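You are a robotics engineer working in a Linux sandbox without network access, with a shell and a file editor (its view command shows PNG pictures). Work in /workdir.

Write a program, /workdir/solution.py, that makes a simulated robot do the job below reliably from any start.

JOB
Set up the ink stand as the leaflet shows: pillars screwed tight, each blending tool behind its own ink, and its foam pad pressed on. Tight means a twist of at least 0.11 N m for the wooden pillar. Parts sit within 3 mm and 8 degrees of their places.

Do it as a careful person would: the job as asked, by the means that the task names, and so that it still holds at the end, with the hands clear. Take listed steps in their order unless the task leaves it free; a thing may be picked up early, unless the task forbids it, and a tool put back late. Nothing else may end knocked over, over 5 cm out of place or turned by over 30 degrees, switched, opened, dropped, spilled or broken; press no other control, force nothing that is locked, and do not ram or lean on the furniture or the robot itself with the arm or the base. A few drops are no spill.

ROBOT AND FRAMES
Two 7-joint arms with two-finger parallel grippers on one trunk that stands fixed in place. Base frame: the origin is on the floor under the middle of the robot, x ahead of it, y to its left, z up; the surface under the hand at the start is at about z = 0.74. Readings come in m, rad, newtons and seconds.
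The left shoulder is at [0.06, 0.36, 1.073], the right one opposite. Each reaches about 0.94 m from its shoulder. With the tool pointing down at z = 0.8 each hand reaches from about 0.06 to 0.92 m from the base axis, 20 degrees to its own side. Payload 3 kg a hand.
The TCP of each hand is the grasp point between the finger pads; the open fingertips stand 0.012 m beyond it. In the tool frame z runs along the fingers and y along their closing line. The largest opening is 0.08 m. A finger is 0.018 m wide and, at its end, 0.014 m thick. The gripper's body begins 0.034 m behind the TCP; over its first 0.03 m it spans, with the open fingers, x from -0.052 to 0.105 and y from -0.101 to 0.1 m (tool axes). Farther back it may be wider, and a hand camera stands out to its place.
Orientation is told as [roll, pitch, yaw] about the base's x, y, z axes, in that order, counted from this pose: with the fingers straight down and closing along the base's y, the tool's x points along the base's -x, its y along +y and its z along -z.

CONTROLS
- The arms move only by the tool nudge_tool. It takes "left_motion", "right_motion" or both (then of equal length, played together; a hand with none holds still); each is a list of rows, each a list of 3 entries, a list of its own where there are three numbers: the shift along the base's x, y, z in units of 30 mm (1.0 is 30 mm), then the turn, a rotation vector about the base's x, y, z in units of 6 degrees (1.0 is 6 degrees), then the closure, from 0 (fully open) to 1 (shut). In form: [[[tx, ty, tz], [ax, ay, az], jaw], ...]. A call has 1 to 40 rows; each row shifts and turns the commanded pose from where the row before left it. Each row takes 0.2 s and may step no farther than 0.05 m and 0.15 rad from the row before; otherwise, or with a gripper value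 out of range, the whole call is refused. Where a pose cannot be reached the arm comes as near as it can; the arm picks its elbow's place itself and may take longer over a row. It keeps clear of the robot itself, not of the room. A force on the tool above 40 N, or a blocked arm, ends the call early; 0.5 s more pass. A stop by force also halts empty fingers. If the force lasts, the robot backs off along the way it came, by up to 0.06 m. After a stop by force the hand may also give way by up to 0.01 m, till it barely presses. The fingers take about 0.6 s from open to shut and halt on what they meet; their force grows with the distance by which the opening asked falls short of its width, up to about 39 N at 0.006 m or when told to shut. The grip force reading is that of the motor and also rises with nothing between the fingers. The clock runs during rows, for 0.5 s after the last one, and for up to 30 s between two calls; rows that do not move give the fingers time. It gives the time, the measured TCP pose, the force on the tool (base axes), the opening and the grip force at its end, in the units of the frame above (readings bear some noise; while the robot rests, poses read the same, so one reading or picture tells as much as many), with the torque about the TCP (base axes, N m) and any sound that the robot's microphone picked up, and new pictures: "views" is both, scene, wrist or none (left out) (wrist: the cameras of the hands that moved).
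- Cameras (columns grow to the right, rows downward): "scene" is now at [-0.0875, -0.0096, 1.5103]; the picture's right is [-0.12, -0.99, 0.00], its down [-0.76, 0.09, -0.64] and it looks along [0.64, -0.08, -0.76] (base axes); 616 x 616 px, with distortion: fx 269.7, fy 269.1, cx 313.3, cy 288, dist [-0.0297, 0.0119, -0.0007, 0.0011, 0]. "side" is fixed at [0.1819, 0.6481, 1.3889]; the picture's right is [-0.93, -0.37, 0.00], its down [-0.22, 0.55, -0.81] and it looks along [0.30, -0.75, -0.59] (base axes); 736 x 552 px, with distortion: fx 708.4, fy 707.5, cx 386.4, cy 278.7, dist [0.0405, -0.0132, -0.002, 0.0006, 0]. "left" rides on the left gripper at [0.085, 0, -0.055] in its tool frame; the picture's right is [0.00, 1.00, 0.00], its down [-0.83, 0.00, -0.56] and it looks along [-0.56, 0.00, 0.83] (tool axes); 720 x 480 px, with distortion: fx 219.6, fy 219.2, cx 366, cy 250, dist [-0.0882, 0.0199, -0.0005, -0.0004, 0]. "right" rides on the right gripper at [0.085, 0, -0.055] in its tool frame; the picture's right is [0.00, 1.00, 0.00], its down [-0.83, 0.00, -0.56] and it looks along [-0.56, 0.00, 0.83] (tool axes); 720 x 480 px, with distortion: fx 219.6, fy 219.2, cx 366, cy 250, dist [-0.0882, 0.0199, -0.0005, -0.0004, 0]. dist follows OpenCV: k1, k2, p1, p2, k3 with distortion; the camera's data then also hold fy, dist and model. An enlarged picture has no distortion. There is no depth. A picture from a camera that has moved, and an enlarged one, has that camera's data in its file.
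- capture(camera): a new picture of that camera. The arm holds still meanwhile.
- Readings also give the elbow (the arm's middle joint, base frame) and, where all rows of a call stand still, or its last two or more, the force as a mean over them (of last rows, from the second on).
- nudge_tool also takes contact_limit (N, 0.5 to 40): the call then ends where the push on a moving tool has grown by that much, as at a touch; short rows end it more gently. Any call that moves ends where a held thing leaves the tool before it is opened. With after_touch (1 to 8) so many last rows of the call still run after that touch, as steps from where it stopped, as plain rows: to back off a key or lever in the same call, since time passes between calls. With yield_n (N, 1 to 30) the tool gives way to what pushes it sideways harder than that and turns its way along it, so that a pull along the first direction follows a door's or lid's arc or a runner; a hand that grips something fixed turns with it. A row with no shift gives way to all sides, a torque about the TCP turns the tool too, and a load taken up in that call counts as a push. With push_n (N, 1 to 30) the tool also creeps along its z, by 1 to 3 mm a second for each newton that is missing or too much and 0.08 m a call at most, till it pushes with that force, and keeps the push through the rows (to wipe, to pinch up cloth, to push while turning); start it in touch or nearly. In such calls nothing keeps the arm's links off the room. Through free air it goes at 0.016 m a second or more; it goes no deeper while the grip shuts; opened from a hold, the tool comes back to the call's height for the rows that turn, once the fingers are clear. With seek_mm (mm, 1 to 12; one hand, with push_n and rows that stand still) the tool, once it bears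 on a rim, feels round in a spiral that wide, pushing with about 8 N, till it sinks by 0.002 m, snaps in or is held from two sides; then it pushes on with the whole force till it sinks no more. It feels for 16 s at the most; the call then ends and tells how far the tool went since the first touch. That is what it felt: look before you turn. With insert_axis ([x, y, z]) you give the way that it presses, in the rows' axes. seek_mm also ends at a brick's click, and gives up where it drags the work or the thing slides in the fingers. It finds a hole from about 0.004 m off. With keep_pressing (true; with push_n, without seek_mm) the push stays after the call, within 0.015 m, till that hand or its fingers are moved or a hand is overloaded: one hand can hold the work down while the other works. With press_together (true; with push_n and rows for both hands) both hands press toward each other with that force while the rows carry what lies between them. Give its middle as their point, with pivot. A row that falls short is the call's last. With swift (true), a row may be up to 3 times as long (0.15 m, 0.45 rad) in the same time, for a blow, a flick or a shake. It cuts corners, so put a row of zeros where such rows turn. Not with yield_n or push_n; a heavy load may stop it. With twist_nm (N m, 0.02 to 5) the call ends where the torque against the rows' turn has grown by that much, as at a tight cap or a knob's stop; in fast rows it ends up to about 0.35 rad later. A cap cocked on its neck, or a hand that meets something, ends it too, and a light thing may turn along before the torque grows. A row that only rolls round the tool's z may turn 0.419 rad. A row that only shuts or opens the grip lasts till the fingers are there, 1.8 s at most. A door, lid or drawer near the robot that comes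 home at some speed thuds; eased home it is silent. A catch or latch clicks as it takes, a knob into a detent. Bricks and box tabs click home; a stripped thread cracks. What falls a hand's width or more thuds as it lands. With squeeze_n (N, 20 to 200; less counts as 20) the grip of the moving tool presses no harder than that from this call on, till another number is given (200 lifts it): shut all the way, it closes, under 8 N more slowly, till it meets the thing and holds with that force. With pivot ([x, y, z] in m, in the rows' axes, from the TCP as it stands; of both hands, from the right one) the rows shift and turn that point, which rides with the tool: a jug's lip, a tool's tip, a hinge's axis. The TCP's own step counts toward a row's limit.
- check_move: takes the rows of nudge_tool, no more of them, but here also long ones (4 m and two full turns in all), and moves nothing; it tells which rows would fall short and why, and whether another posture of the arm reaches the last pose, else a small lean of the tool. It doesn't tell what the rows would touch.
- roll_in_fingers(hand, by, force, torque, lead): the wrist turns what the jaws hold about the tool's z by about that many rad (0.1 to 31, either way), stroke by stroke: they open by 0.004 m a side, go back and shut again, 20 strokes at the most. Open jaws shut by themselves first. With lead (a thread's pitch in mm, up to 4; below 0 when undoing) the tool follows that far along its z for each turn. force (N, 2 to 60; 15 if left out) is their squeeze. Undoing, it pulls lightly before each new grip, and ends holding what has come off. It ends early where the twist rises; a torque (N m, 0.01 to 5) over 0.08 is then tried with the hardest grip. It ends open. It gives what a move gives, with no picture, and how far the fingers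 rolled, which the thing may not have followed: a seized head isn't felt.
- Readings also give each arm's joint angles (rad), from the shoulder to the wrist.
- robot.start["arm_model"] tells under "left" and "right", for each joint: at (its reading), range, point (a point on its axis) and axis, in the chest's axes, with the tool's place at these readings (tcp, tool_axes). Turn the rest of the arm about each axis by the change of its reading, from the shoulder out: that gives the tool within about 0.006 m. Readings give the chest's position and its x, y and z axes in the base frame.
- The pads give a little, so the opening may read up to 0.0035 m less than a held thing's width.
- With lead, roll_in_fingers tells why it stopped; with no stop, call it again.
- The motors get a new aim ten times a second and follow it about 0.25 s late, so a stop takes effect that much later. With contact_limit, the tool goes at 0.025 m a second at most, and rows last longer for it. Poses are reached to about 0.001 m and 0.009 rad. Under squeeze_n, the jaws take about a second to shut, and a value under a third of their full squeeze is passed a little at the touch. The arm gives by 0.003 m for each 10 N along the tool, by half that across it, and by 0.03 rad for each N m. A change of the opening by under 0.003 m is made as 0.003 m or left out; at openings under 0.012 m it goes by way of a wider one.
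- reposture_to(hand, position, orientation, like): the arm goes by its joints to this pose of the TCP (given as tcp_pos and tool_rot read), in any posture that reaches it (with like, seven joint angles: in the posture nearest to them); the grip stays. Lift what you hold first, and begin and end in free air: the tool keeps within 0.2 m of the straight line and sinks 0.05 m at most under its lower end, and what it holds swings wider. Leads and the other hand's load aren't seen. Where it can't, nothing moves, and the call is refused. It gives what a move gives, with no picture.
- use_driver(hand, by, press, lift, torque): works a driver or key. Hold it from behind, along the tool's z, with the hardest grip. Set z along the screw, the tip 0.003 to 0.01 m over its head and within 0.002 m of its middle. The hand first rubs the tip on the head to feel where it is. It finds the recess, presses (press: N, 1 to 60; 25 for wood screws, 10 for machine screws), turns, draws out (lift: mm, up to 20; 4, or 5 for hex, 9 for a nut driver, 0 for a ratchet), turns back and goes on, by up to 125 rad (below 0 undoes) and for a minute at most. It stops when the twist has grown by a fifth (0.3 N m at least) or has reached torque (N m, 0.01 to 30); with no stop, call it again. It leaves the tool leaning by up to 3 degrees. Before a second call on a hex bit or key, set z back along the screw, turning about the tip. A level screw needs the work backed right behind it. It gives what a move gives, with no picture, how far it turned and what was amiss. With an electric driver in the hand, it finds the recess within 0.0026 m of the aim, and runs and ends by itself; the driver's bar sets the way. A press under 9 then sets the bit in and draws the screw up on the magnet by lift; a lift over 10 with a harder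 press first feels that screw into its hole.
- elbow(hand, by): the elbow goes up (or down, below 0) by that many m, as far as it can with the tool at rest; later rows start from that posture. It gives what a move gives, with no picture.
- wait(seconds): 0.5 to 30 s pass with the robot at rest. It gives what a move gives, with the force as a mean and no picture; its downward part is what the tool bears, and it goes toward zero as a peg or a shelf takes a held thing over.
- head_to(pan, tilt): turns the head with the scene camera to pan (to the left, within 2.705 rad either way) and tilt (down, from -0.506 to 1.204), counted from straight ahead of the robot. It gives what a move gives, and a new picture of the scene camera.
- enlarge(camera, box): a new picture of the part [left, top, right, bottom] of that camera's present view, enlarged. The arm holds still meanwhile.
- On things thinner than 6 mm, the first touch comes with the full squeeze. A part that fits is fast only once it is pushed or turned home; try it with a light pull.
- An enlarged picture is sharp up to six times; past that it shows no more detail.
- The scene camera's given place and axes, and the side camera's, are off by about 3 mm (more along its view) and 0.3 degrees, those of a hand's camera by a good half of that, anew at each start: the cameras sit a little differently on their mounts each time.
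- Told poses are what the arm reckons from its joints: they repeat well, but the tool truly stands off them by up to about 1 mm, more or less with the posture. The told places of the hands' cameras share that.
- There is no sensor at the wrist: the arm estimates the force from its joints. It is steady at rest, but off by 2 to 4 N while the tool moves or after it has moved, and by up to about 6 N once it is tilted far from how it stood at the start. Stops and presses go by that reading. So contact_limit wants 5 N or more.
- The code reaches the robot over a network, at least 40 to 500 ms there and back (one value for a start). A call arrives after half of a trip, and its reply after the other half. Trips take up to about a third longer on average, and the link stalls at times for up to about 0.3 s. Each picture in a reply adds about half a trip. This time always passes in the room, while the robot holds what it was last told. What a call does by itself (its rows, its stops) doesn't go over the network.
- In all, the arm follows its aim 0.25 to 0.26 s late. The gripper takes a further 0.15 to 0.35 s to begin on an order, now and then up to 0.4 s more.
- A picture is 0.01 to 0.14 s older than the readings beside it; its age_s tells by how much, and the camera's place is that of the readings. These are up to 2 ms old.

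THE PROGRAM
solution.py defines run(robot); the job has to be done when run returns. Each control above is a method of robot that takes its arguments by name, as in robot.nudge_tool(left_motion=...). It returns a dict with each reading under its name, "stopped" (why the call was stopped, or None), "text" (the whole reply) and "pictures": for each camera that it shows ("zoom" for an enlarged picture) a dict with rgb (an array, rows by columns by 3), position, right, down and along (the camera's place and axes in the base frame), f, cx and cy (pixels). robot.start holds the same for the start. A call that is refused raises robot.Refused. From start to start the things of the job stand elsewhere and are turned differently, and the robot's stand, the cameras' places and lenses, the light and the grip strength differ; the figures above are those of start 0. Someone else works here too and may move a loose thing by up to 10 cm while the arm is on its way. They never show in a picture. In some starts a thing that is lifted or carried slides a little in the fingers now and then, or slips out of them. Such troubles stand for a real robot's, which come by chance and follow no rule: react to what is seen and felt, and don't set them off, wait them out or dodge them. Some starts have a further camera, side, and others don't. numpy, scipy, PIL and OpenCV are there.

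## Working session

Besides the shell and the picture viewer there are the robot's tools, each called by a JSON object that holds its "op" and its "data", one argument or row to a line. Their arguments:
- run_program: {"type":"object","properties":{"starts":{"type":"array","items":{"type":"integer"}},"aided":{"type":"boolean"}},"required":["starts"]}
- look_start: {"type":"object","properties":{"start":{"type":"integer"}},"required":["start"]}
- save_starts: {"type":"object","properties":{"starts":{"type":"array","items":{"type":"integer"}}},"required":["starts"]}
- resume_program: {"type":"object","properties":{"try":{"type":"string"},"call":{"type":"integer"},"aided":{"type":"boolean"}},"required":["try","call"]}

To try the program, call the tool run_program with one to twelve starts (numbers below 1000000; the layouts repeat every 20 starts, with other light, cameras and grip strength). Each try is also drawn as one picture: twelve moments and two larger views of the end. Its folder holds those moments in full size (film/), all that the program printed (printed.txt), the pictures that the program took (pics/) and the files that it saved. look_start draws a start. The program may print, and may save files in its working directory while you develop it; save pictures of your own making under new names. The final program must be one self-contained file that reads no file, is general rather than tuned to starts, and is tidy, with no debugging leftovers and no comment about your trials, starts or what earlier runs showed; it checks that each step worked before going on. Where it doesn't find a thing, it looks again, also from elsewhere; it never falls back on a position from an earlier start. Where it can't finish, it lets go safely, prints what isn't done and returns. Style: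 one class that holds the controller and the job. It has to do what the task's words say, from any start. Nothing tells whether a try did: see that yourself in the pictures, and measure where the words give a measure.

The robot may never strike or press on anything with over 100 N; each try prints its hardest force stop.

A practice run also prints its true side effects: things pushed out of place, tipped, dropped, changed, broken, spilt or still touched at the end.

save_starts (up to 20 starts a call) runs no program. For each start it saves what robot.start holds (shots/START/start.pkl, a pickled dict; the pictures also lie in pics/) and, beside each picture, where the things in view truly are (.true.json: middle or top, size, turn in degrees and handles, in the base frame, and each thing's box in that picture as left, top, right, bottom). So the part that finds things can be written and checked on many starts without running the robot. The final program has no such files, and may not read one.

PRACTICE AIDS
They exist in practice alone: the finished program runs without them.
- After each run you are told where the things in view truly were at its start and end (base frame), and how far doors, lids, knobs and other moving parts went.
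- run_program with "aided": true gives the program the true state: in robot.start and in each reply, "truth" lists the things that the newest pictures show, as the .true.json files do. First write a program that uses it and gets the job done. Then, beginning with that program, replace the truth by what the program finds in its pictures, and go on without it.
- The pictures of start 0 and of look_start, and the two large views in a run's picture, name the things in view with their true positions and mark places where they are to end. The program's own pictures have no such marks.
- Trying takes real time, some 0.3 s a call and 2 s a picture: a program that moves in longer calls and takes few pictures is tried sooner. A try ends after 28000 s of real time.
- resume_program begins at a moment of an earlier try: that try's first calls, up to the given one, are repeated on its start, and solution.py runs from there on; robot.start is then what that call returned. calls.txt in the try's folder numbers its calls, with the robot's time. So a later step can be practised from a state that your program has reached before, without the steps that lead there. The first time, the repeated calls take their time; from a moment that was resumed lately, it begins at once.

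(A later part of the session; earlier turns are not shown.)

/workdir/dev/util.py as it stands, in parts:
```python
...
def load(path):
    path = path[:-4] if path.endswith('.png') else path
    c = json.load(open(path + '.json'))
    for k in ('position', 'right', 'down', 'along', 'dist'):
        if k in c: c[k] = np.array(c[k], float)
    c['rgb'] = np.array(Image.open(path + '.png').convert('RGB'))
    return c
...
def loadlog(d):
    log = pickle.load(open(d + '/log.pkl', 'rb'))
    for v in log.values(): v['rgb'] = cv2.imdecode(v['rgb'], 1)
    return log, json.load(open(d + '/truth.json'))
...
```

View /workdir/pics/m.png

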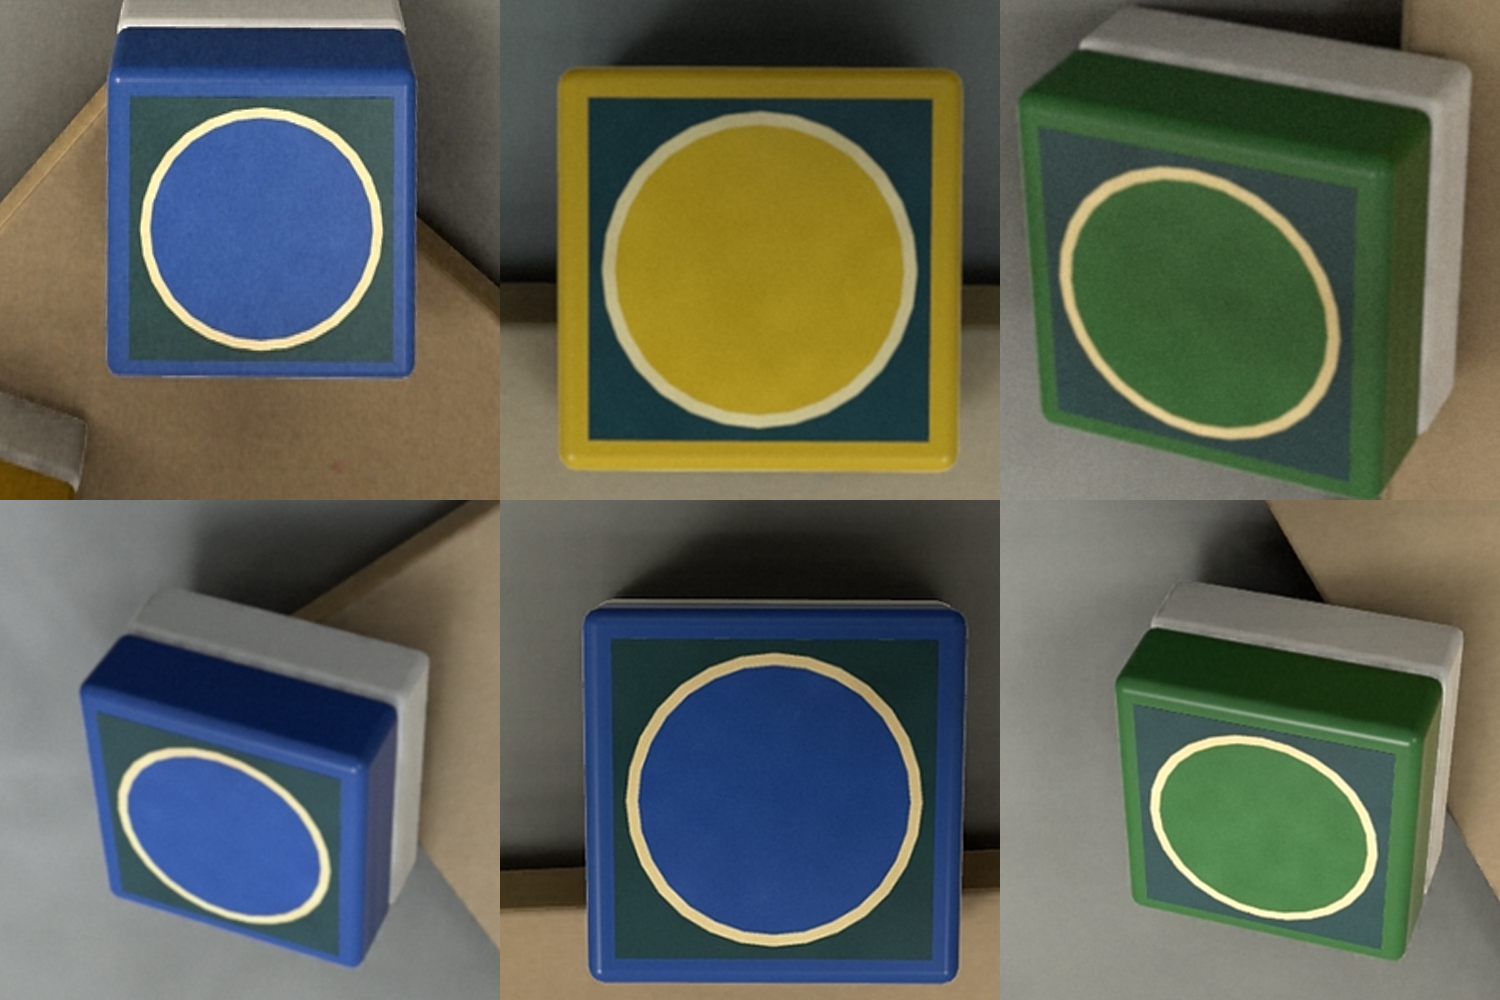

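```bash
cd /workdir; mkdir -p src; cat > src/p1_head.py <<'EOF'
"""Sets up the ink stand as its leaflet shows, with two arms and their cameras.

Poses are 4 x 4 matrices in the base frame, lengths are metres and angles radians.
Things are found by fitting the edges of their known shapes to enlarged pictures.
"""
import itertools
from types import SimpleNamespace

import cv2
import numpy as np
from scipy.spatial.transform import Rotation

HANDS = ("left", "right")
SIDE = {"left": 1.0, "right": -1.0}
UP = np.array([0.0, 0.0, 1.0])
TABLE_Z = 0.74

# The kit, in the frame of the base plate: middle of its top, x from the pockets to the studs.
BOARD_LEVEL, TABLE_LEVEL = -0.018, -0.028
STUD_X, STUD_Y, STUD_HEIGHT = 0.030, 0.128, 0.012
POCKET_X, POCKET_HALF, POCKET_DEPTH = -0.032, 0.01675, 0.006
PLACES_Y = (0.088, 0.044, 0.0, -0.044, -0.088)
PILLAR_LENGTH, PIN_LENGTH = 0.062, 0.015
RAIL_THICKNESS = 0.008
HEAD_HEIGHT, HANDLE_LENGTH = 0.015, 0.052
PAD_HEIGHT = 0.011


def box(x0, x1, y0, y1, z0, z1):
    low, high = np.array([x0, y0, z0]), np.array([x1, y1, z1])
    return "box", (low + high) / 2, np.abs(high - low) / 2


def cylinder(radius, z0, z1, x=0.0, y=0.0):
    return "cylinder", np.array([x, y, (z0 + z1) / 2]), np.array([radius, radius, (z1 - z0) / 2])


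SOLIDS = {
    "plate": [box(-0.06, 0.06, -0.145, 0.145, BOARD_LEVEL, 0)]
    + [cylinder(0.003, 0, STUD_HEIGHT, STUD_X, y) for y in (-STUD_Y, STUD_Y)],
    "pillar": [cylinder(0.012, -0.031, 0.031), cylinder(0.003, 0.031, 0.031 + PIN_LENGTH)],
    "rail": [box(-0.02, 0.02, -0.142, 0.142, -0.004, 0.004)],
    "cube": [box(-0.0156, 0.0156, -0.0156, 0.0156, -0.0096, 0.001),
             box(-0.0152, 0.0152, -0.0152, 0.0152, 0.001, 0.0097)],
    "tool": [cylinder(0.015, -0.0075, 0.0075), cylinder(0.0075, -0.0075 - HANDLE_LENGTH, -0.0075)],
    "pad": [cylinder(0.0147, -0.0055, 0.0047)],
}

# Edges to look for. The last figure is 1 where the inside is the brighter side, -1 where it is
# the darker one and 0 where any change of colour will do.
#   rect: x, y, z, half x, half y     ring: x, y, z, radius
#   flanks: z0, z1, radius            corners: z0, z1, half side
EDGES = {
    "plate": [("rect", 0, 0, 0, 0.06, 0.145, 1)]
    + [("rect", POCKET_X, y, 0, POCKET_HALF, POCKET_HALF, -1) for y in PLACES_Y],
    "pillar": [("flanks", -0.03, 0.03, 0.012, 0), ("ring", 0, 0, -0.031, 0.012, 0),
               ("ring", 0, 0, 0.031, 0.012, 0), ("flanks", 0.032, 0.042, 0.003, 0)],
    "rail": [("rect", 0, 0, 0.004, 0.02, 0.142, 0)]
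    + [("ring", 0, y, 0.004, 0.0083, -1) for y in PLACES_Y]
    + [("ring", 0, y, 0.004, 0.0037, -1) for y in (-STUD_Y, STUD_Y)],
    "cube": [("ring", 0, 0, 0.01, 0.0121, 1), ("ring", 0, 0, 0.01, 0.0111, -1),
             ("rect", 0, 0, 0.01, 0.0132, 0.0132, 0), ("rect", 0, 0, 0.0097, 0.0152, 0.0152, 0),
             ("rect", 0, 0, 0.001, 0.0155, 0.0155, -1), ("rect", 0, 0, -0.0096, 0.0156, 0.0156, 0),
             ("corners", -0.009, 0.009, 0.0154, 0)],
    "tool": [("ring", 0, 0, 0.0075, 0.015, 0), ("ring", 0, 0, -0.0075, 0.015, 0),
             ("flanks", -0.007, 0.007, 0.015, 0), ("flanks", -0.045, -0.01, 0.0075, -1)],
    "pad": [("ring", 0, 0, 0.0047, 0.0147, 0), ("ring", 0, 0, -0.002, 0.015, 0),
            ("ring", 0, 0, -0.0055, 0.015, 0), ("flanks", -0.005, 0.004, 0.015, 0)],
}
EOF
cat > src/p2_geom.py <<'EOF'


# ---------------------------------------------------------------- geometry

def frame(rotation=None, position=(0, 0, 0)):
    pose = np.eye(4)
    if rotation is not None:
        pose[:3, :3] = rotation
    pose[:3, 3] = position
    return pose


def spin(x=0.0, y=0.0, z=0.0):
    """The rotation matrix of a rotation vector."""
    return cv2.Rodrigues(np.array([x, y, z], float))[0]


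def shift(x=0.0, y=0.0, z=0.0):
    return frame(None, (x, y, z))


def inverse(pose):
    return frame(pose[:3, :3].T, -pose[:3, :3].T @ pose[:3, 3])


def apply(pose, points):
    return np.asarray(points, float) @ pose[:3, :3].T + pose[:3, 3]


def unit(vector):
    return vector / np.maximum(np.linalg.norm(vector, axis=-1, keepdims=True), 1e-12)


def wrap(angle):
    return (angle + np.pi) % (2 * np.pi) - np.pi


def heading(vector):
    return float(np.arctan2(vector[1], vector[0]))


def swing(start, end):
    """The rotation vector of the shortest turn from one direction to another."""
    axis = np.cross(start, end)
    return unit(axis) * np.arctan2(np.linalg.norm(axis), np.dot(start, end))


def tilt_of(pose):
    return float(np.arccos(np.clip(pose[2, 2], -1, 1)))


def difference(pose, other):
    """The shift and the rotation vector that lead from other to pose."""
    turn = Rotation.from_matrix(pose[:3, :3] @ other[:3, :3].T).as_rotvec()
    return np.r_[pose[:3, 3] - other[:3, 3], turn]


def stepped(pose, step):
    return frame(spin(*step[3:]) @ pose[:3, :3], pose[:3, 3] + step[:3])


def apart(pose, other):
    return float(np.linalg.norm(pose[:3, 3] - other[:3, 3]))


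def placed(solids, pose):
    """Solids as (shape, transform into the solid's own frame, half sizes)."""
    return [(shape, inverse(pose @ shift(*middle)), half) for shape, middle, half in solids]


def corners_of(solids):
    signs = np.array(list(itertools.product((-1, 1), repeat=3)))
    return np.concatenate([middle + signs * half for _, middle, half in solids])


def distance_to(solids, points):
    """How far each point is from the nearest of the placed solids; below zero inside one."""
    nearest = np.full(len(points), np.inf)
    for shape, into, half in solids:
        local = np.abs(apply(into, points))
        if shape == "box":
            out = local - half
        else:
            out = np.c_[np.hypot(local[:, 0], local[:, 1]), local[:, 2]] - half[1:]
        outside = np.sqrt((np.maximum(out, 0) ** 2).sum(1))
        nearest = np.minimum(nearest, outside + np.minimum(out.max(1), 0))
    return nearest


def hidden(solids, points, eye, margin):
    """Which points have one of the placed solids, grown by margin, between them and the eye."""
    covered = np.zeros(len(points), bool)
    for shape, into, half in solids:
        start = apply(into, points)
        way = apply(into, eye) - start + 1e-12
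        ends = np.stack([(-half - margin - start) / way, (half + margin - start) / way])
        enter, leave = ends.min(0), ends.max(0)
        if shape == "cylinder":
            a = (way[:, :2] ** 2).sum(1)
            b = (way[:, :2] * start[:, :2]).sum(1)
            c = (start[:, :2] ** 2).sum(1) - (half[0] + margin) ** 2
            root = np.sqrt(np.maximum(b * b - a * c, 0))
            enter[:, 0], leave[:, 0] = (-b - root) / a, (-b + root) / a
        covered |= np.maximum(enter.max(1), 0) < np.minimum(leave.min(1), 1)
    return covered
EOF
cat > src/p3_vision.py <<'EOF'


# ---------------------------------------------------------------- pictures

def camera_pose(picture):
    axes = np.column_stack([picture["right"], picture["down"], picture["along"]])
    return frame(Rotation.from_matrix(axes).as_matrix(), picture["position"])


def make_view(picture, correction=np.eye(4), gains=(1, 1, 1), screens=()):
    """An undistorted picture with its camera; screens are the solids that may hide things in it."""
    image = picture["rgb"].astype(np.float32) * np.float32(gains)
    return SimpleNamespace(pose=camera_pose(picture) @ correction, f=picture["f"],
                           middle=np.array([picture["cx"], picture["cy"]]),
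                           image=image, blurred={}, screens=list(screens))


def project(view, points):
    local = apply(inverse(view.pose), points)
    return view.f * local[..., :2] / np.maximum(local[..., 2:], 1e-3) + view.middle


def on_level(view, pixels, z):
    """Where the rays through the pixels meet the level z."""
    flat = (np.asarray(pixels, float) - view.middle) / view.f
    rays = np.concatenate([flat, np.ones_like(flat[..., :1])], -1) @ view.pose[:3, :3].T
    return view.pose[:3, 3] + rays * (z - view.pose[2, 3]) / np.minimum(rays[..., 2:], -1e-6)


def inside(view, pixels, border=2):
    rows, columns = view.image.shape[:2]
    return ((pixels >= border) & (pixels <= [columns - 1 - border, rows - 1 - border])).all(-1)


def sample(image, pixels):
    spots = np.float32(pixels).reshape(len(pixels), -1, 2)
    values = cv2.remap(image, spots, None, cv2.INTER_LINEAR, borderMode=cv2.BORDER_REPLICATE)
    return values.reshape(np.shape(pixels)[:-1] + image.shape[2:])


def smoothed(view, sigma):
    level = int(np.clip(np.round(2 * np.log2(sigma / 0.7)), 0, 8))
    if level not in view.blurred:
        view.blurred[level] = cv2.GaussianBlur(view.image, (0, 0), 0.7 * 2 ** (level / 2))
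    return view.blurred[level]


def edge_samples(edge, eye, spacing):
    """Points on one edge of a shape, with the edge's direction and the outward one at each."""
    name, *size, _ = edge
    if name == "ring":
        x, y, z, radius = size
        angles = np.linspace(0, 2 * np.pi, max(10, int(2 * np.pi * radius / spacing)), endpoint=False)
        outward = np.c_[np.cos(angles), np.sin(angles), 0 * angles]
        return [x, y, z] + radius * outward, outward[:, [1, 0, 2]] * [-1, 1, 0], outward
    lines = []
    if name == "rect":
        x, y, z, half_x, half_y = size
        for way in (-1, 1):
            lines.append(([x + way * half_x, y, z], [0, 1, 0], half_y - 0.002, [way, 0, 0]))
            lines.append(([x, y + way * half_y, z], [1, 0, 0], half_x - 0.002, [0, way, 0]))
    else:
        z0, z1, radius = size
        for way in (-1, 1):
            angle = heading(eye) + way * np.arccos(min(1, radius / (np.hypot(eye[0], eye[1]) + 1e-9)))
            out = np.array([np.cos(angle), np.sin(angle), 0])
            out = np.sign(out) if name == "corners" else out
            if np.hypot(eye[0], eye[1]) > 2 * radius:
                lines.append((radius * out + UP * (z0 + z1) / 2, UP, (z1 - z0) / 2, out))
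    rows = [np.zeros((0, 9))]
    for middle, along, half, out in lines:
        steps = np.linspace(-half, half, max(3, int(2 * half / spacing) + 1))[:, None]
        rows.append(np.r_[middle, along, out] + steps * np.r_[along, np.zeros(6)])
    return np.hsplit(np.concatenate(rows), 3)


def outline(kind, pose, view, screened=True):
    """The edge points of a thing that the view shows."""
    eye = apply(inverse(pose), view.pose[:3, 3])
    spacing = 0.003 if kind in ("plate", "rail") else 0.002
    parts = [edge_samples(edge, eye, spacing) for edge in EDGES[kind]]
    index = np.concatenate([np.full(len(part[0]), k) for k, part in enumerate(parts)])
    local, along, outward = (np.concatenate(column) for column in zip(*parts))
    points = apply(pose, local)
    pixels = project(view, points)
    tangent = unit(project(view, apply(pose, local + 1e-4 * along)) - pixels)
    normal = tangent[:, ::-1] * [1, -1]
    out = project(view, apply(pose, local + 1e-4 * outward)) - pixels
    normal *= np.where((normal * out).sum(1) < 0, -1, 1)[:, None]
    shown = ~hidden(placed(SOLIDS[kind], np.eye(4)), local, eye, -0.0002)
    whole = int(shown.sum())
    if screened:
        shown &= inside(view, pixels) & ~hidden(view.screens, points, view.pose[:3, 3], 0.0005)
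    sign = np.array([edge[-1] for edge in EDGES[kind]])[index]
    return SimpleNamespace(points=points[shown], pixels=pixels[shown], normal=normal[shown],
                           sign=sign[shown], index=index[shown], whole=whole)


def contrast(change, level, sign):
    """How strongly a change of colour, from the inside outward, speaks for an edge of that sign."""
    grey = change.mean(-1)
    tint = np.sqrt(((change - grey[..., None]) ** 2).sum(-1))
    strength = np.where(sign == 0, np.hypot(grey, tint), np.maximum(-sign * grey, 0))
    return strength / (level.mean(-1) + 40)


def find_edges(kind, pose, view, reach):
    """Looks across a thing's outline, up to reach to either side, for the edges in the picture."""
    found = outline(kind, pose, view)
    if len(found.points) < 6:
        return None
    local = apply(inverse(view.pose), found.points)
    found.scale = local[:, 2] / view.f
    step = np.maximum(reach / found.scale / 10, 0.3)
    blur = max(0.7, 0.8 * float(np.median(step)))
    across = np.arange(-12, 13)[None, :, None, None] * (step[:, None] * found.normal)[:, None, None]
    along = np.arange(-2, 3)[None, None, :, None] * 1.5 * blur * (found.normal[:, ::-1] * [1, -1])[:, None, None]
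    profile = sample(smoothed(view, blur), found.pixels[:, None, None] + across + along).mean(2)
    slope = (profile[:, 2:] - profile[:, :-2]) * (np.hypot(blur, 1.0) / step)[:, None, None]
    strength = contrast(slope, profile[:, 1:-1], found.sign[:, None])
    left, middle, right = strength[:, :-2], strength[:, 1:-1], strength[:, 2:]
    merit = np.where((middle >= left) & (middle > right), np.sqrt(np.minimum(middle, 0.25)), 0)
    best = (merit * np.exp(-0.5 * (np.arange(-10, 11) / 9) ** 2)).argmax(1)
    left, middle, right, merit = (a[np.arange(len(best)), best] for a in (left, middle, right, merit))
    fraction = np.clip(0.5 * (right - left) / np.maximum(2 * middle - left - right, 1e-9), -0.5, 0.5)
    found.offset = (best - 10 + fraction) * step * found.scale
    found.trust = np.where(merit > 0, np.clip((middle - 0.015) / 0.05, 0, 1), 0)
    lean = -(found.normal * local[:, :2]).sum(1) / local[:, 2]
    found.direction = np.c_[found.normal, lean] @ view.pose[:3, :3].T
    found.noise = np.hypot(0.5 * found.scale, 0.00012)
    return found


def robust_step(jacobian, found, reach, drift, freedom):
    """The least-squares step that explains the edge offsets; outliers lose their weight."""
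    offset, trust, noise = (np.concatenate([getattr(f, key) for f in found])
                            for key in ("offset", "trust", "noise"))
    stiffness = np.linalg.inv(freedom @ freedom.T)
    step = np.zeros(len(drift))
    for width in (0.6, 0.4, 0.25, 0.15):
        spread = np.maximum(width * reach, 1.5 * noise)
        weight = 0.2 * trust / (1 + ((offset - jacobian @ step) / spread) ** 2) ** 2 / spread ** 2
        step = np.linalg.solve((jacobian.T * weight) @ jacobian + stiffness,
                               jacobian.T @ (weight * offset) - stiffness @ drift)
    return step


def motion_jacobian(found, centre):
    return np.c_[found.direction, np.cross(found.points - centre, found.direction)]


def agreement(found):
    """The share of an outline that lies on edges; an outline that is mostly hidden counts less."""
    if not found:
        return 0.0
    hits = sum((f.trust * np.exp(-0.5 * (f.offset / (3 * f.noise)) ** 2)).sum() for f in found)
    return float(hits / sum(max(len(f.points), min(40, 0.5 * f.whole)) for f in found))


def fit(kind, guess, views, freedom, reach=0.003, axes=np.eye(3)):
    """Fits a shape to the views. freedom is how far each of the six motions, along axes, may be off."""
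    freedom = np.kron(np.eye(2), axes) @ np.diag(freedom)
    pose, found = guess, []
    for width in np.r_[reach, np.geomspace(reach, 0.0008, 4), 0.0008]:
        found = [f for f in (find_edges(kind, pose, view, width) for view in views) if f]
        if not found:
            break
        jacobian = np.concatenate([motion_jacobian(f, pose[:3, 3]) for f in found])
        pose = stepped(pose, robust_step(jacobian, found, width, difference(pose, guess), freedom))
    return pose, agreement(found)


def fit_mount(plate, views):
    """Fits the plate and the error of a hand camera's mount together, from several sides."""
    told = [view.pose for view in views]
    freedom = np.diag([0.01, 0.01, 0.0005, 0.002, 0.002, 0.02] + [0.002] * 3 + [0.004] * 3)
    total, correction, found = np.zeros(12), np.eye(4), []
    for width in (0.005, 0.004, 0.003, 0.002, 0.0012, 0.001, 0.001):
        pairs = [(view, find_edges("plate", plate, view, width)) for view in views]
        found = [f for _, f in pairs if f]
        if not found:
            break
        jacobian = np.concatenate([
            np.c_[motion_jacobian(f, plate[:3, 3]),
                  -motion_jacobian(f, view.pose[:3, 3]) @ np.kron(np.eye(2), view.pose[:3, :3])]
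            for view, f in pairs if f])
        step = robust_step(jacobian, found, width, total, freedom)
        total += step
        plate, correction = stepped(plate, step[:6]), correction @ stepped(np.eye(4), step[6:])
        for view, pose in zip(views, told):
            view.pose = pose @ correction
    return plate, correction, agreement(found)
EOF
cat > dev/lib.py <<'EOF'
import sys, glob
sys.path.insert(0, '/workdir/dev')
from util import *
for f in sorted(glob.glob('/workdir/src/p[1-4]*.py')): exec(compile(open(f).read(), f, 'exec'))
def draw(view, items, crop=None, size=360):
    im = np.clip(view.image, 0, 255).astype(np.uint8).copy(); sc=1; off=np.zeros(2)
    if crop is not None:
        c = project(view, crop[0]); z = apply(inverse(view.pose), crop[0])[2]; h = crop[1] * view.f / z
        sc = size / (2 * h); off = c - h
        im = cv2.warpAffine(im, np.array([[sc, 0, -off[0] * sc], [0, sc, -off[1] * sc]]), (size, size), flags=cv2.INTER_CUBIC)
    for kind, pose in items:
        for p in (outline(kind, pose, view).pixels - off) * sc: cv2.circle(im, tuple(int(round(x * 8)) for x in p), 6, (255, 0, 255), -1, cv2.LINE_AA, 3)
    return im
def true_plate(T): return shift(*(np.array(T['five hole rail']['centre']) + [-0.13, 0, 0.004]))
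EOF
cat > /tmp/a.py <<'EOF'
import sys; sys.path.insert(0,'dev')
from lib import *
import time
R0=np.diag([-1.,1,-1])
res={}
for i in range(20):
    log,T=loadlog(f'data/{i}'); P=true_plate(T)
    for h in HANDS:
        pics=[log[f'cal_{h}_{k}'] for k in range(4)]
        out=[]
        for mode in (0,1):
            views=[make_view(p) for p in pics]
            if mode:
                tools=[frame(Rotation.from_euler('xyz',p['reading'][h+'_tool_rot']).as_matrix()@R0,p['reading'][h+'_tcp_pos']) for p in pics]
                for v,t in zip(views,tools): v.pose[:3,3]=apply(t,[0.085,0,-0.055])
            t=time.time(); pl,c,q=fit_mount(P,views)
            ind=np.array([difference(fit('plate',pl,[v],[.003,.003,.003,1e-5,1e-5,.01],0.002)[0],pl)[:3] for v in views])*1000
            if mode==0:
                for v in views:
                    f=find_edges('plate',fit('plate',pl,[v],[.003,.003,.003,1e-2,1e-2,.01],0.002)[0],v,0.001)
                    loc=apply(inverse(pl),f.points)
                    for k in range(6):
                        for nm,m in (('+x',f.direction[:,0]>.6),('-x',f.direction[:,0]<-.6),('+y',f.direction[:,1]>.6),('-y',f.direction[:,1]<-.6)):
                            m=m&(f.index==k)&(f.trust>.5)
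                            if m.any(): res.setdefault((k,nm),[]).append(np.median(f.offset[m])*1000)
            out.append(f"{np.round(difference(pl,P)*1000,1)} c {np.round(difference(c,np.eye(4))*1000,1)} q {q:.2f} rms {np.sqrt((ind**2).mean()):.2f}")
        if i<8: print(i,h,' | '.join(out))
print({k:round(float(np.mean(v)),2) for k,v in res.items()})
EOF
python3 /tmp/a.py
```

```text
0 left [-1.   1.4 -0.8 -0.   0.5 -0.1] c [-2.9 -1.  -0.5 -1.5 -1.3  0.7] q 0.94 rms 0.26 | [ 0.   0.2  0.1 -0.1  0.9  0.2] c [-2.4 -0.3 -0.4  1.8 -2.8 -0.1] q 0.93 rms 0.09
0 right [-0.4 -0.2 -0.3 -0.6  0.8 -1.5] c [ 0.4 -1.7 -2.4 -1.5  0.7 -0.2] q 0.94 rms 0.18 | [ 0.1 -0.1 -0.4 -0.3  0.3  1.6] c [ 0.1 -1.8 -2.3 -1.8  3.1 -2.5] q 0.95 rms 0.18
1 left [-0.8  1.6 -0.6  0.7  0.3  2.8] c [ 2.4 -0.6 -0.5 -5.7  1.7 -1.1] q 0.95 rms 0.12 | [ 0.7  1.4 -0.4  0.4  0.2  3.1] c [ 2.5 -0.6 -0.  -4.6  2.4 -1. ] q 0.94 rms 0.17
1 right [ 0.  -1.4 -0.1  0.4 -0.6 -1.7] c [ 2.  -0.9  3.  -0.2 -1.7  3. ] q 0.93 rms 0.18 | [ 0.7 -1.2 -0.1 -0.3 -0.7 -1.5] c [ 1.7 -1.1  3.1 -1.7 -2.2  2.6] q 0.94 rms 0.21
2 left [-1.4 -0.7 -0.8  0.1  1.   0.9] c [ 0.5  0.6 -1.  -2.6  1.5 -1.3] q 0.94 rms 0.18 | [ 0.1 -0.1 -0.2 -0.1  1.5  3.3] c [ 0.3  1.  -0.7  0.1  2.8 -3.2] q 0.92 rms 0.27
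2 right [-0.3 -0.4 -0.2 -0.5  0.4  0.4] c [-0.7 -0.1 -1.1  0.1  4.5 -2. ] q 0.91 rms 0.20 | [-0.4  0.1 -0.3 -0.9  1.   0. ] c [-0.1 -0.5 -0.8 -1.3  1.3 -3.4] q 0.93 rms 0.16
3 left [-1.6  0.1 -0.5 -0.7  0.8 -0.2] c [0.  1.1 1.4 0.2 1.8 0.2] q 0.92 rms 0.17 | [-0.   0.4  0.3 -0.3  1.3  5.5] c [ 0.2  1.4  1.3  1.8  2.3 -5.8] q 0.92 rms 0.25
3 right [ 0.5 -0.2 -0.  -0.9  0.2  4.4] c [ 0.1  2.4  1.7  0.3 -0.3 -1.6] q 0.93 rms 0.14 | [ 0.7  0.5 -0.1 -0.8  0.5  1.7] c [ 0.6  1.9  1.9 -1.8 -2.6  0.3] q 0.92 rms 0.28
4 left [-2.3  0.1 -0.5  0.6  0.3 -0.3] c [ 2.3 -1.  -0.7 -4.5  2.4  0.1] q 0.95 rms 0.23 | [-0.8  0.2 -0.4 -0.2  0.2 -3.9] c [ 2.8 -0.8 -0.2 -2.1  0.5  3.4] q 0.95 rms 0.18
4 right [-1.   0.7 -0.1 -0.5  0.7  3.8] c [-1.1  1.  -0.3 -0.5  1.7  1.3] q 0.94 rms 0.17 | [-0.6  1.1 -0.4 -0.2  0.5  3.2] c [-1.   0.6 -0.1 -1.2 -0.2  1.2] q 0.94 rms 0.20
5 left [-2.  -0.6 -0.3  0.4 -0.  -0.3] c [ 0.9  0.1 -0.1  0.6 -0.3  1. ] q 0.94 rms 0.20 | [-0.8 -0.3 -0.1 -1.4  0.4  0.3] c [ 0.3 -0.   0.2  0.4  2.9  2.2] q 0.93 rms 0.14
5 right [-0.4 -0.5  0.   0.6  0.6  1.6] c [-1.  -0.7  0.9  0.5 -0.9 -1.3] q 0.94 rms 0.16 | [-0.2  0.2  0.  -1.1  0.9  1.7] c [-1.3 -0.5  0.9  1.3  1.4 -0.2] q 0.93 rms 0.20
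6 left [-0.6  1.6 -0.1 -0.3  0.9 -1.1] c [-1.1  2.3 -0.9 -2.6 -2.5  0.7] q 0.94 rms 0.14 | [ 0.   0.6 -0.2 -0.1  0.8  0.6] c [-1.5  1.7 -0.1 -3.1  1.1  0.5] q 0.94 rms 0.08
6 right [-0.5  0.4 -0.  -0.2  0.5  0.5] c [-1.   2.4 -2.3 -0.1  1.6 -1.2] q 0.93 rms 0.21 | [-0.1  0.6 -0.3  0.5  0.8  0.9] c [-1.1  2.1 -1.9 -1.2  1.8 -1.3] q 0.94 rms 0.18
7 left [ 1.1 -0.2 -0.6 -0.9  0.9  1.1] c [-0.4 -0.4  0.6 -3.5  1.3 -1.5] q 0.94 rms 0.17 | [-0.   0.7 -0.3 -0.3  1.1 -2.7] c [-0.4 -0.6  1.2 -3.4 -0.4  1.9] q 0.94 rms 0.16
7 right [ 0.8 -0.   0.1 -0.5  0.8  1.4] c [ 0.1  1.1 -0.9 -0.2 -0.8 -1.2] q 0.93 rms 0.19 | [ 0.2 -0.1 -0.2 -0.   0.8  2.2] c [ 0.1  1.  -0.8 -0.6 -0.2 -2. ] q 0.92 rms 0.28
{(0, '+x'): -0.09, (0, '-x'): 0.03, (0, '+y'): 0.52, (0, '-y'): 0.41, (1, '+x'): 0.13, (1, '-x'): -0.29, (1, '+y'): -0.56, (1, '-y'): 0.41, (2, '+x'): 0.1, (2, '-x'): -0.23, (2, '+y'): -0.36, (2, '-y'): 0.14, (3, '+x'): 0.1, (3, '-x'): -0.25, (3, '+y'): -0.13, (3, '-y'): -0.17, (4, '+x'): 0.09, (4, '-x'): -0.26, (4, '+y'): 0.11, (4, '-y'): -0.4, (5, '+x'): 0.09, (5, '-x'): -0.25, (5, '+y'): 0.39, (5, '-y'): -0.61}
```

```bash
cd /workdir; sed -i 's/0\.145/0.146/g' src/p1_head.py
python3 - <<'EOF'
import re
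p='/workdir/src/p3_vision.py'; s=open(p).read()
s=s.replace('''def make_view(picture, correction=np.eye(4), gains=(1, 1, 1), screens=()):''','''def make_view(picture, pose, gains=(1, 1, 1), screens=()):''')
s=s.replace('''SimpleNamespace(pose=camera_pose(picture) @ correction, f=picture["f"],
                           middle=''','''SimpleNamespace(pose=pose, f=picture["f"], middle=''')
open(p,'w').write(s)
EOF
cat >> dev/lib.py <<'EOF'
R0=np.diag([-1.,1,-1])
MOUNT0=frame(np.column_stack([[0,1,0],[-0.82727,0,-0.56181],[-0.56181,0,0.82727]]),[0.085,0,-0.055])
def tool_of(p):
    h=p['hand']; return frame(Rotation.from_euler('xyz',p['reading'][h+'_tool_rot']).as_matrix()@R0,p['reading'][h+'_tcp_pos'])
def grey_gains(views, plate):
    pts=apply(plate,[(x,y,0) for x in np.linspace(0,.05,6) for y in np.linspace(-.1,.1,15)])
    c=np.concatenate([sample(smoothed(v,2),project(v,pts)) for v in views]); c=c[c.max(1)<=max(245,np.percentile(c.max(1),20))]
    m=np.median(c/c.mean(1,keepdims=True),0); return 1/m
def dataset(i):
    import os
    log,T=loadlog(f'/workdir/data/{i}'); P=true_plate(T); V={}; fn=f'/tmp/cal{i}.pkl'
    if not os.path.exists(fn):
        cal={}
        for h in HANDS:
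            views=[make_view(log[f'cal_{h}_{k}'],tool_of(log[f'cal_{h}_{k}'])@MOUNT0) for k in range(4)]
            pl,c,q=fit_mount(P,views); cal[h]=(pl,c,grey_gains(views,pl))
        pickle.dump(cal,open(fn,'wb'))
    cal=pickle.load(open(fn,'rb'))
    for k,p in log.items():
        if p.get('hand') in HANDS: V[k]=make_view(p,tool_of(p)@MOUNT0@cal[p['hand']][1],cal[p['hand']][2]); V[k].tool=tool_of(p)
    return V,T,{h:cal[h][0] for h in HANDS},log
EOF
cat > /tmp/a.py <<'EOF'
import sys; sys.path.insert(0,'dev')
from lib import *
res={}; E=[]; R=[]; D={}
for i in range(20):
    V,T,PL,log=dataset(i); P=true_plate(T)
    for h in HANDS:
        pl=PL[h]; views=[V[f'cal_{h}_{k}'] for k in range(4)]
        ind=np.array([difference(fit('plate',pl,[v],[.003,.003,.003,1e-5,1e-5,.01],0.002)[0],pl)[:3] for v in views])*1000
        E.append(np.r_[difference(pl,P)*1000,np.sqrt((ind**2).mean()),difference(pickle.load(open(f'/tmp/cal{i}.pkl','rb'))[h][1],np.eye(4))*1000])
        rp,q=fit('rail',shift(*T['five hole rail']['centre']),views,[.003]*3+[.01]*3); R.append(np.r_[difference(inverse(pl)@rp,np.eye(4))*1000,q])
        for v in views:
          for kind,pp in (('plate',pl),('rail',rp)):
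            f=find_edges(kind,fit(kind,pp,[v],[.001,.001,.0002,1e-3,1e-3,.01],0.002)[0],v,0.001)
            for k in range(8):
                for nm,m in (('+x',f.direction[:,0]>.8),('-x',f.direction[:,0]<-.8),('+y',f.direction[:,1]>.8),('-y',f.direction[:,1]<-.8)):
                    m=m&(f.index==k)&(f.trust>.5)
                    if m.any(): res.setdefault((kind,k,nm),[]).append(np.median(f.offset[m])*1000)
    for k,v in V.items():
        if k in T and T[k]['tilt']==0:
            kind=k.split()[-1]; g=frame(spin(z=np.radians(T[k]['yaw'])),T[k]['centre']); g[2,3]={'cube':.76,'tool':.8195,'pad':.7555}[kind]
            p,q=fit(kind,g,[v],[.003,.003,1e-5,1e-5,1e-5,.03],0.002)
            p2,q2=fit(kind,g,[v],[.003,.003,.003,.1,.1,.1],0.002)
            D.setdefault(kind,[]).append(np.r_[difference(p,g)*1000,q,difference(p2,g)*1000,q2])
            f=find_edges(kind,p,v,0.0015)
            for j in set(f.index):
                m=(f.index==j)&(f.trust>.5)
                if m.any(): res.setdefault((kind,int(j)),[]).append(np.median(f.offset[m])*1000)
np.set_printoptions(precision=2)
print(np.mean(E,0),np.std(E,0),np.mean(R,0),np.std(R,0),sep='\n')
for k,v in D.items(): print(k,np.mean(v,0),np.std(v,0),np.min(v,0)[[6,13]],sep='\n')
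print(' '.join(f"{'/'.join(map(str,k))}:{np.median(v):.2f}" for k,v in res.items()))
EOF
rm -f /tmp/cal*.pkl; time python3 /tmp/a.py
```

```text
[-0.06  0.22 -0.25  0.08 -0.13  0.63  0.1   0.28  0.33 -0.17 -0.43  0.18 -0.33]
[0.35 0.45 0.26 0.63 0.49 3.04 0.03 1.12 1.11 1.49 1.76 2.16 3.15]
[129.89   0.03  -3.9   -0.38  -9.29  -0.23   0.91]
[0.21 0.1  0.24 1.38 5.08 1.04 0.03]
cube
[ 0.26  0.35  0.   -0.   -0.   -0.49  0.74 -1.23  0.38  2.98 -0.89 -6.02  0.35  0.92]
[0.36 0.5  0.   0.   0.   4.56 0.05 0.39 0.73 0.32 2.98 4.32 5.32 0.02]
[0.65 0.87]
pad
[  0.04   0.26  -0.     0.    -0.     0.     0.8    0.28   0.24  -0.51  12.37 -25.3    0.01   0.82]
[ 0.45  0.41  0.    0.    0.    0.    0.01  0.35  0.41  0.28 16.55 10.19  0.05  0.01]
[0.75 0.77]
tool
[ 0.02 -0.31 -0.   -0.    0.    0.    0.71  0.02 -1.   -1.24 12.42  0.73  0.    0.79]
[ 0.35  0.52  0.    0.    0.    0.    0.04  0.36  0.5   0.34 11.15  5.18  0.01  0.01]
[0.62 0.76]
plate/0/+x:0.02 plate/0/-x:0.15 plate/0/+y:-0.01 plate/0/-y:-0.02 plate/1/+x:0.12 plate/1/-x:-0.18 plate/1/+y:-0.10 plate/1/-y:0.18 plate/2/+x:0.08 plate/2/-x:-0.13 plate/2/+y:-0.11 plate/2/-y:0.08 plate/3/+x:0.08 plate/3/-x:-0.15 plate/3/+y:-0.07 plate/3/-y:-0.09 plate/4/+x:0.08 plate/4/-x:-0.15 plate/4/+y:0.06 plate/4/-y:-0.12 plate/5/+x:0.09 plate/5/-x:-0.14 plate/5/+y:0.14 plate/5/-y:-0.15 rail/0/+y:0.00 rail/0/-y:0.01 rail/1/+y:-0.34 rail/1/-y:-0.41 rail/2/+y:-0.31 rail/2/-y:-0.39 rail/3/+y:-0.32 rail/3/-y:-0.35 rail/4/+y:-0.46 rail/4/-y:-0.31 rail/5/+y:-0.44 rail/5/-y:-0.33 rail/6/+y:-0.69 rail/6/-y:-0.77 rail/7/+y:-0.70 rail/7/-y:-0.70 rail/0/+x:0.04 rail/0/-x:0.03 rail/1/+x:-0.30 rail/1/-x:-0.63 rail/2/+x:-0.21 rail/2/-x:-0.63 rail/3/+x:-0.12 rail/3/-x:-0.49 rail/4/+x:-0.21 rail/4/-x:-0.60 rail/5/+x:-0.28 rail/5/-x:-0.63 rail/6/+x:-0.52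 rail/7/+x:-0.50 rail/7/-x:-0.68 rail/6/-x:-0.80 cube/0:0.37 cube/1:0.19 cube/2:0.11 cube/3:0.39 cube/4:0.52 cube/5:0.05 cube/6:0.26 pad/0:0.07 pad/1:-0.57 pad/2:-0.07 pad/3:-0.06 tool/0:-0.43 tool/1:-0.03 tool/2:-0.05 tool/3:-0.17
real	0m41.939s
user	0m38.474s
sys	0m0.954s
```

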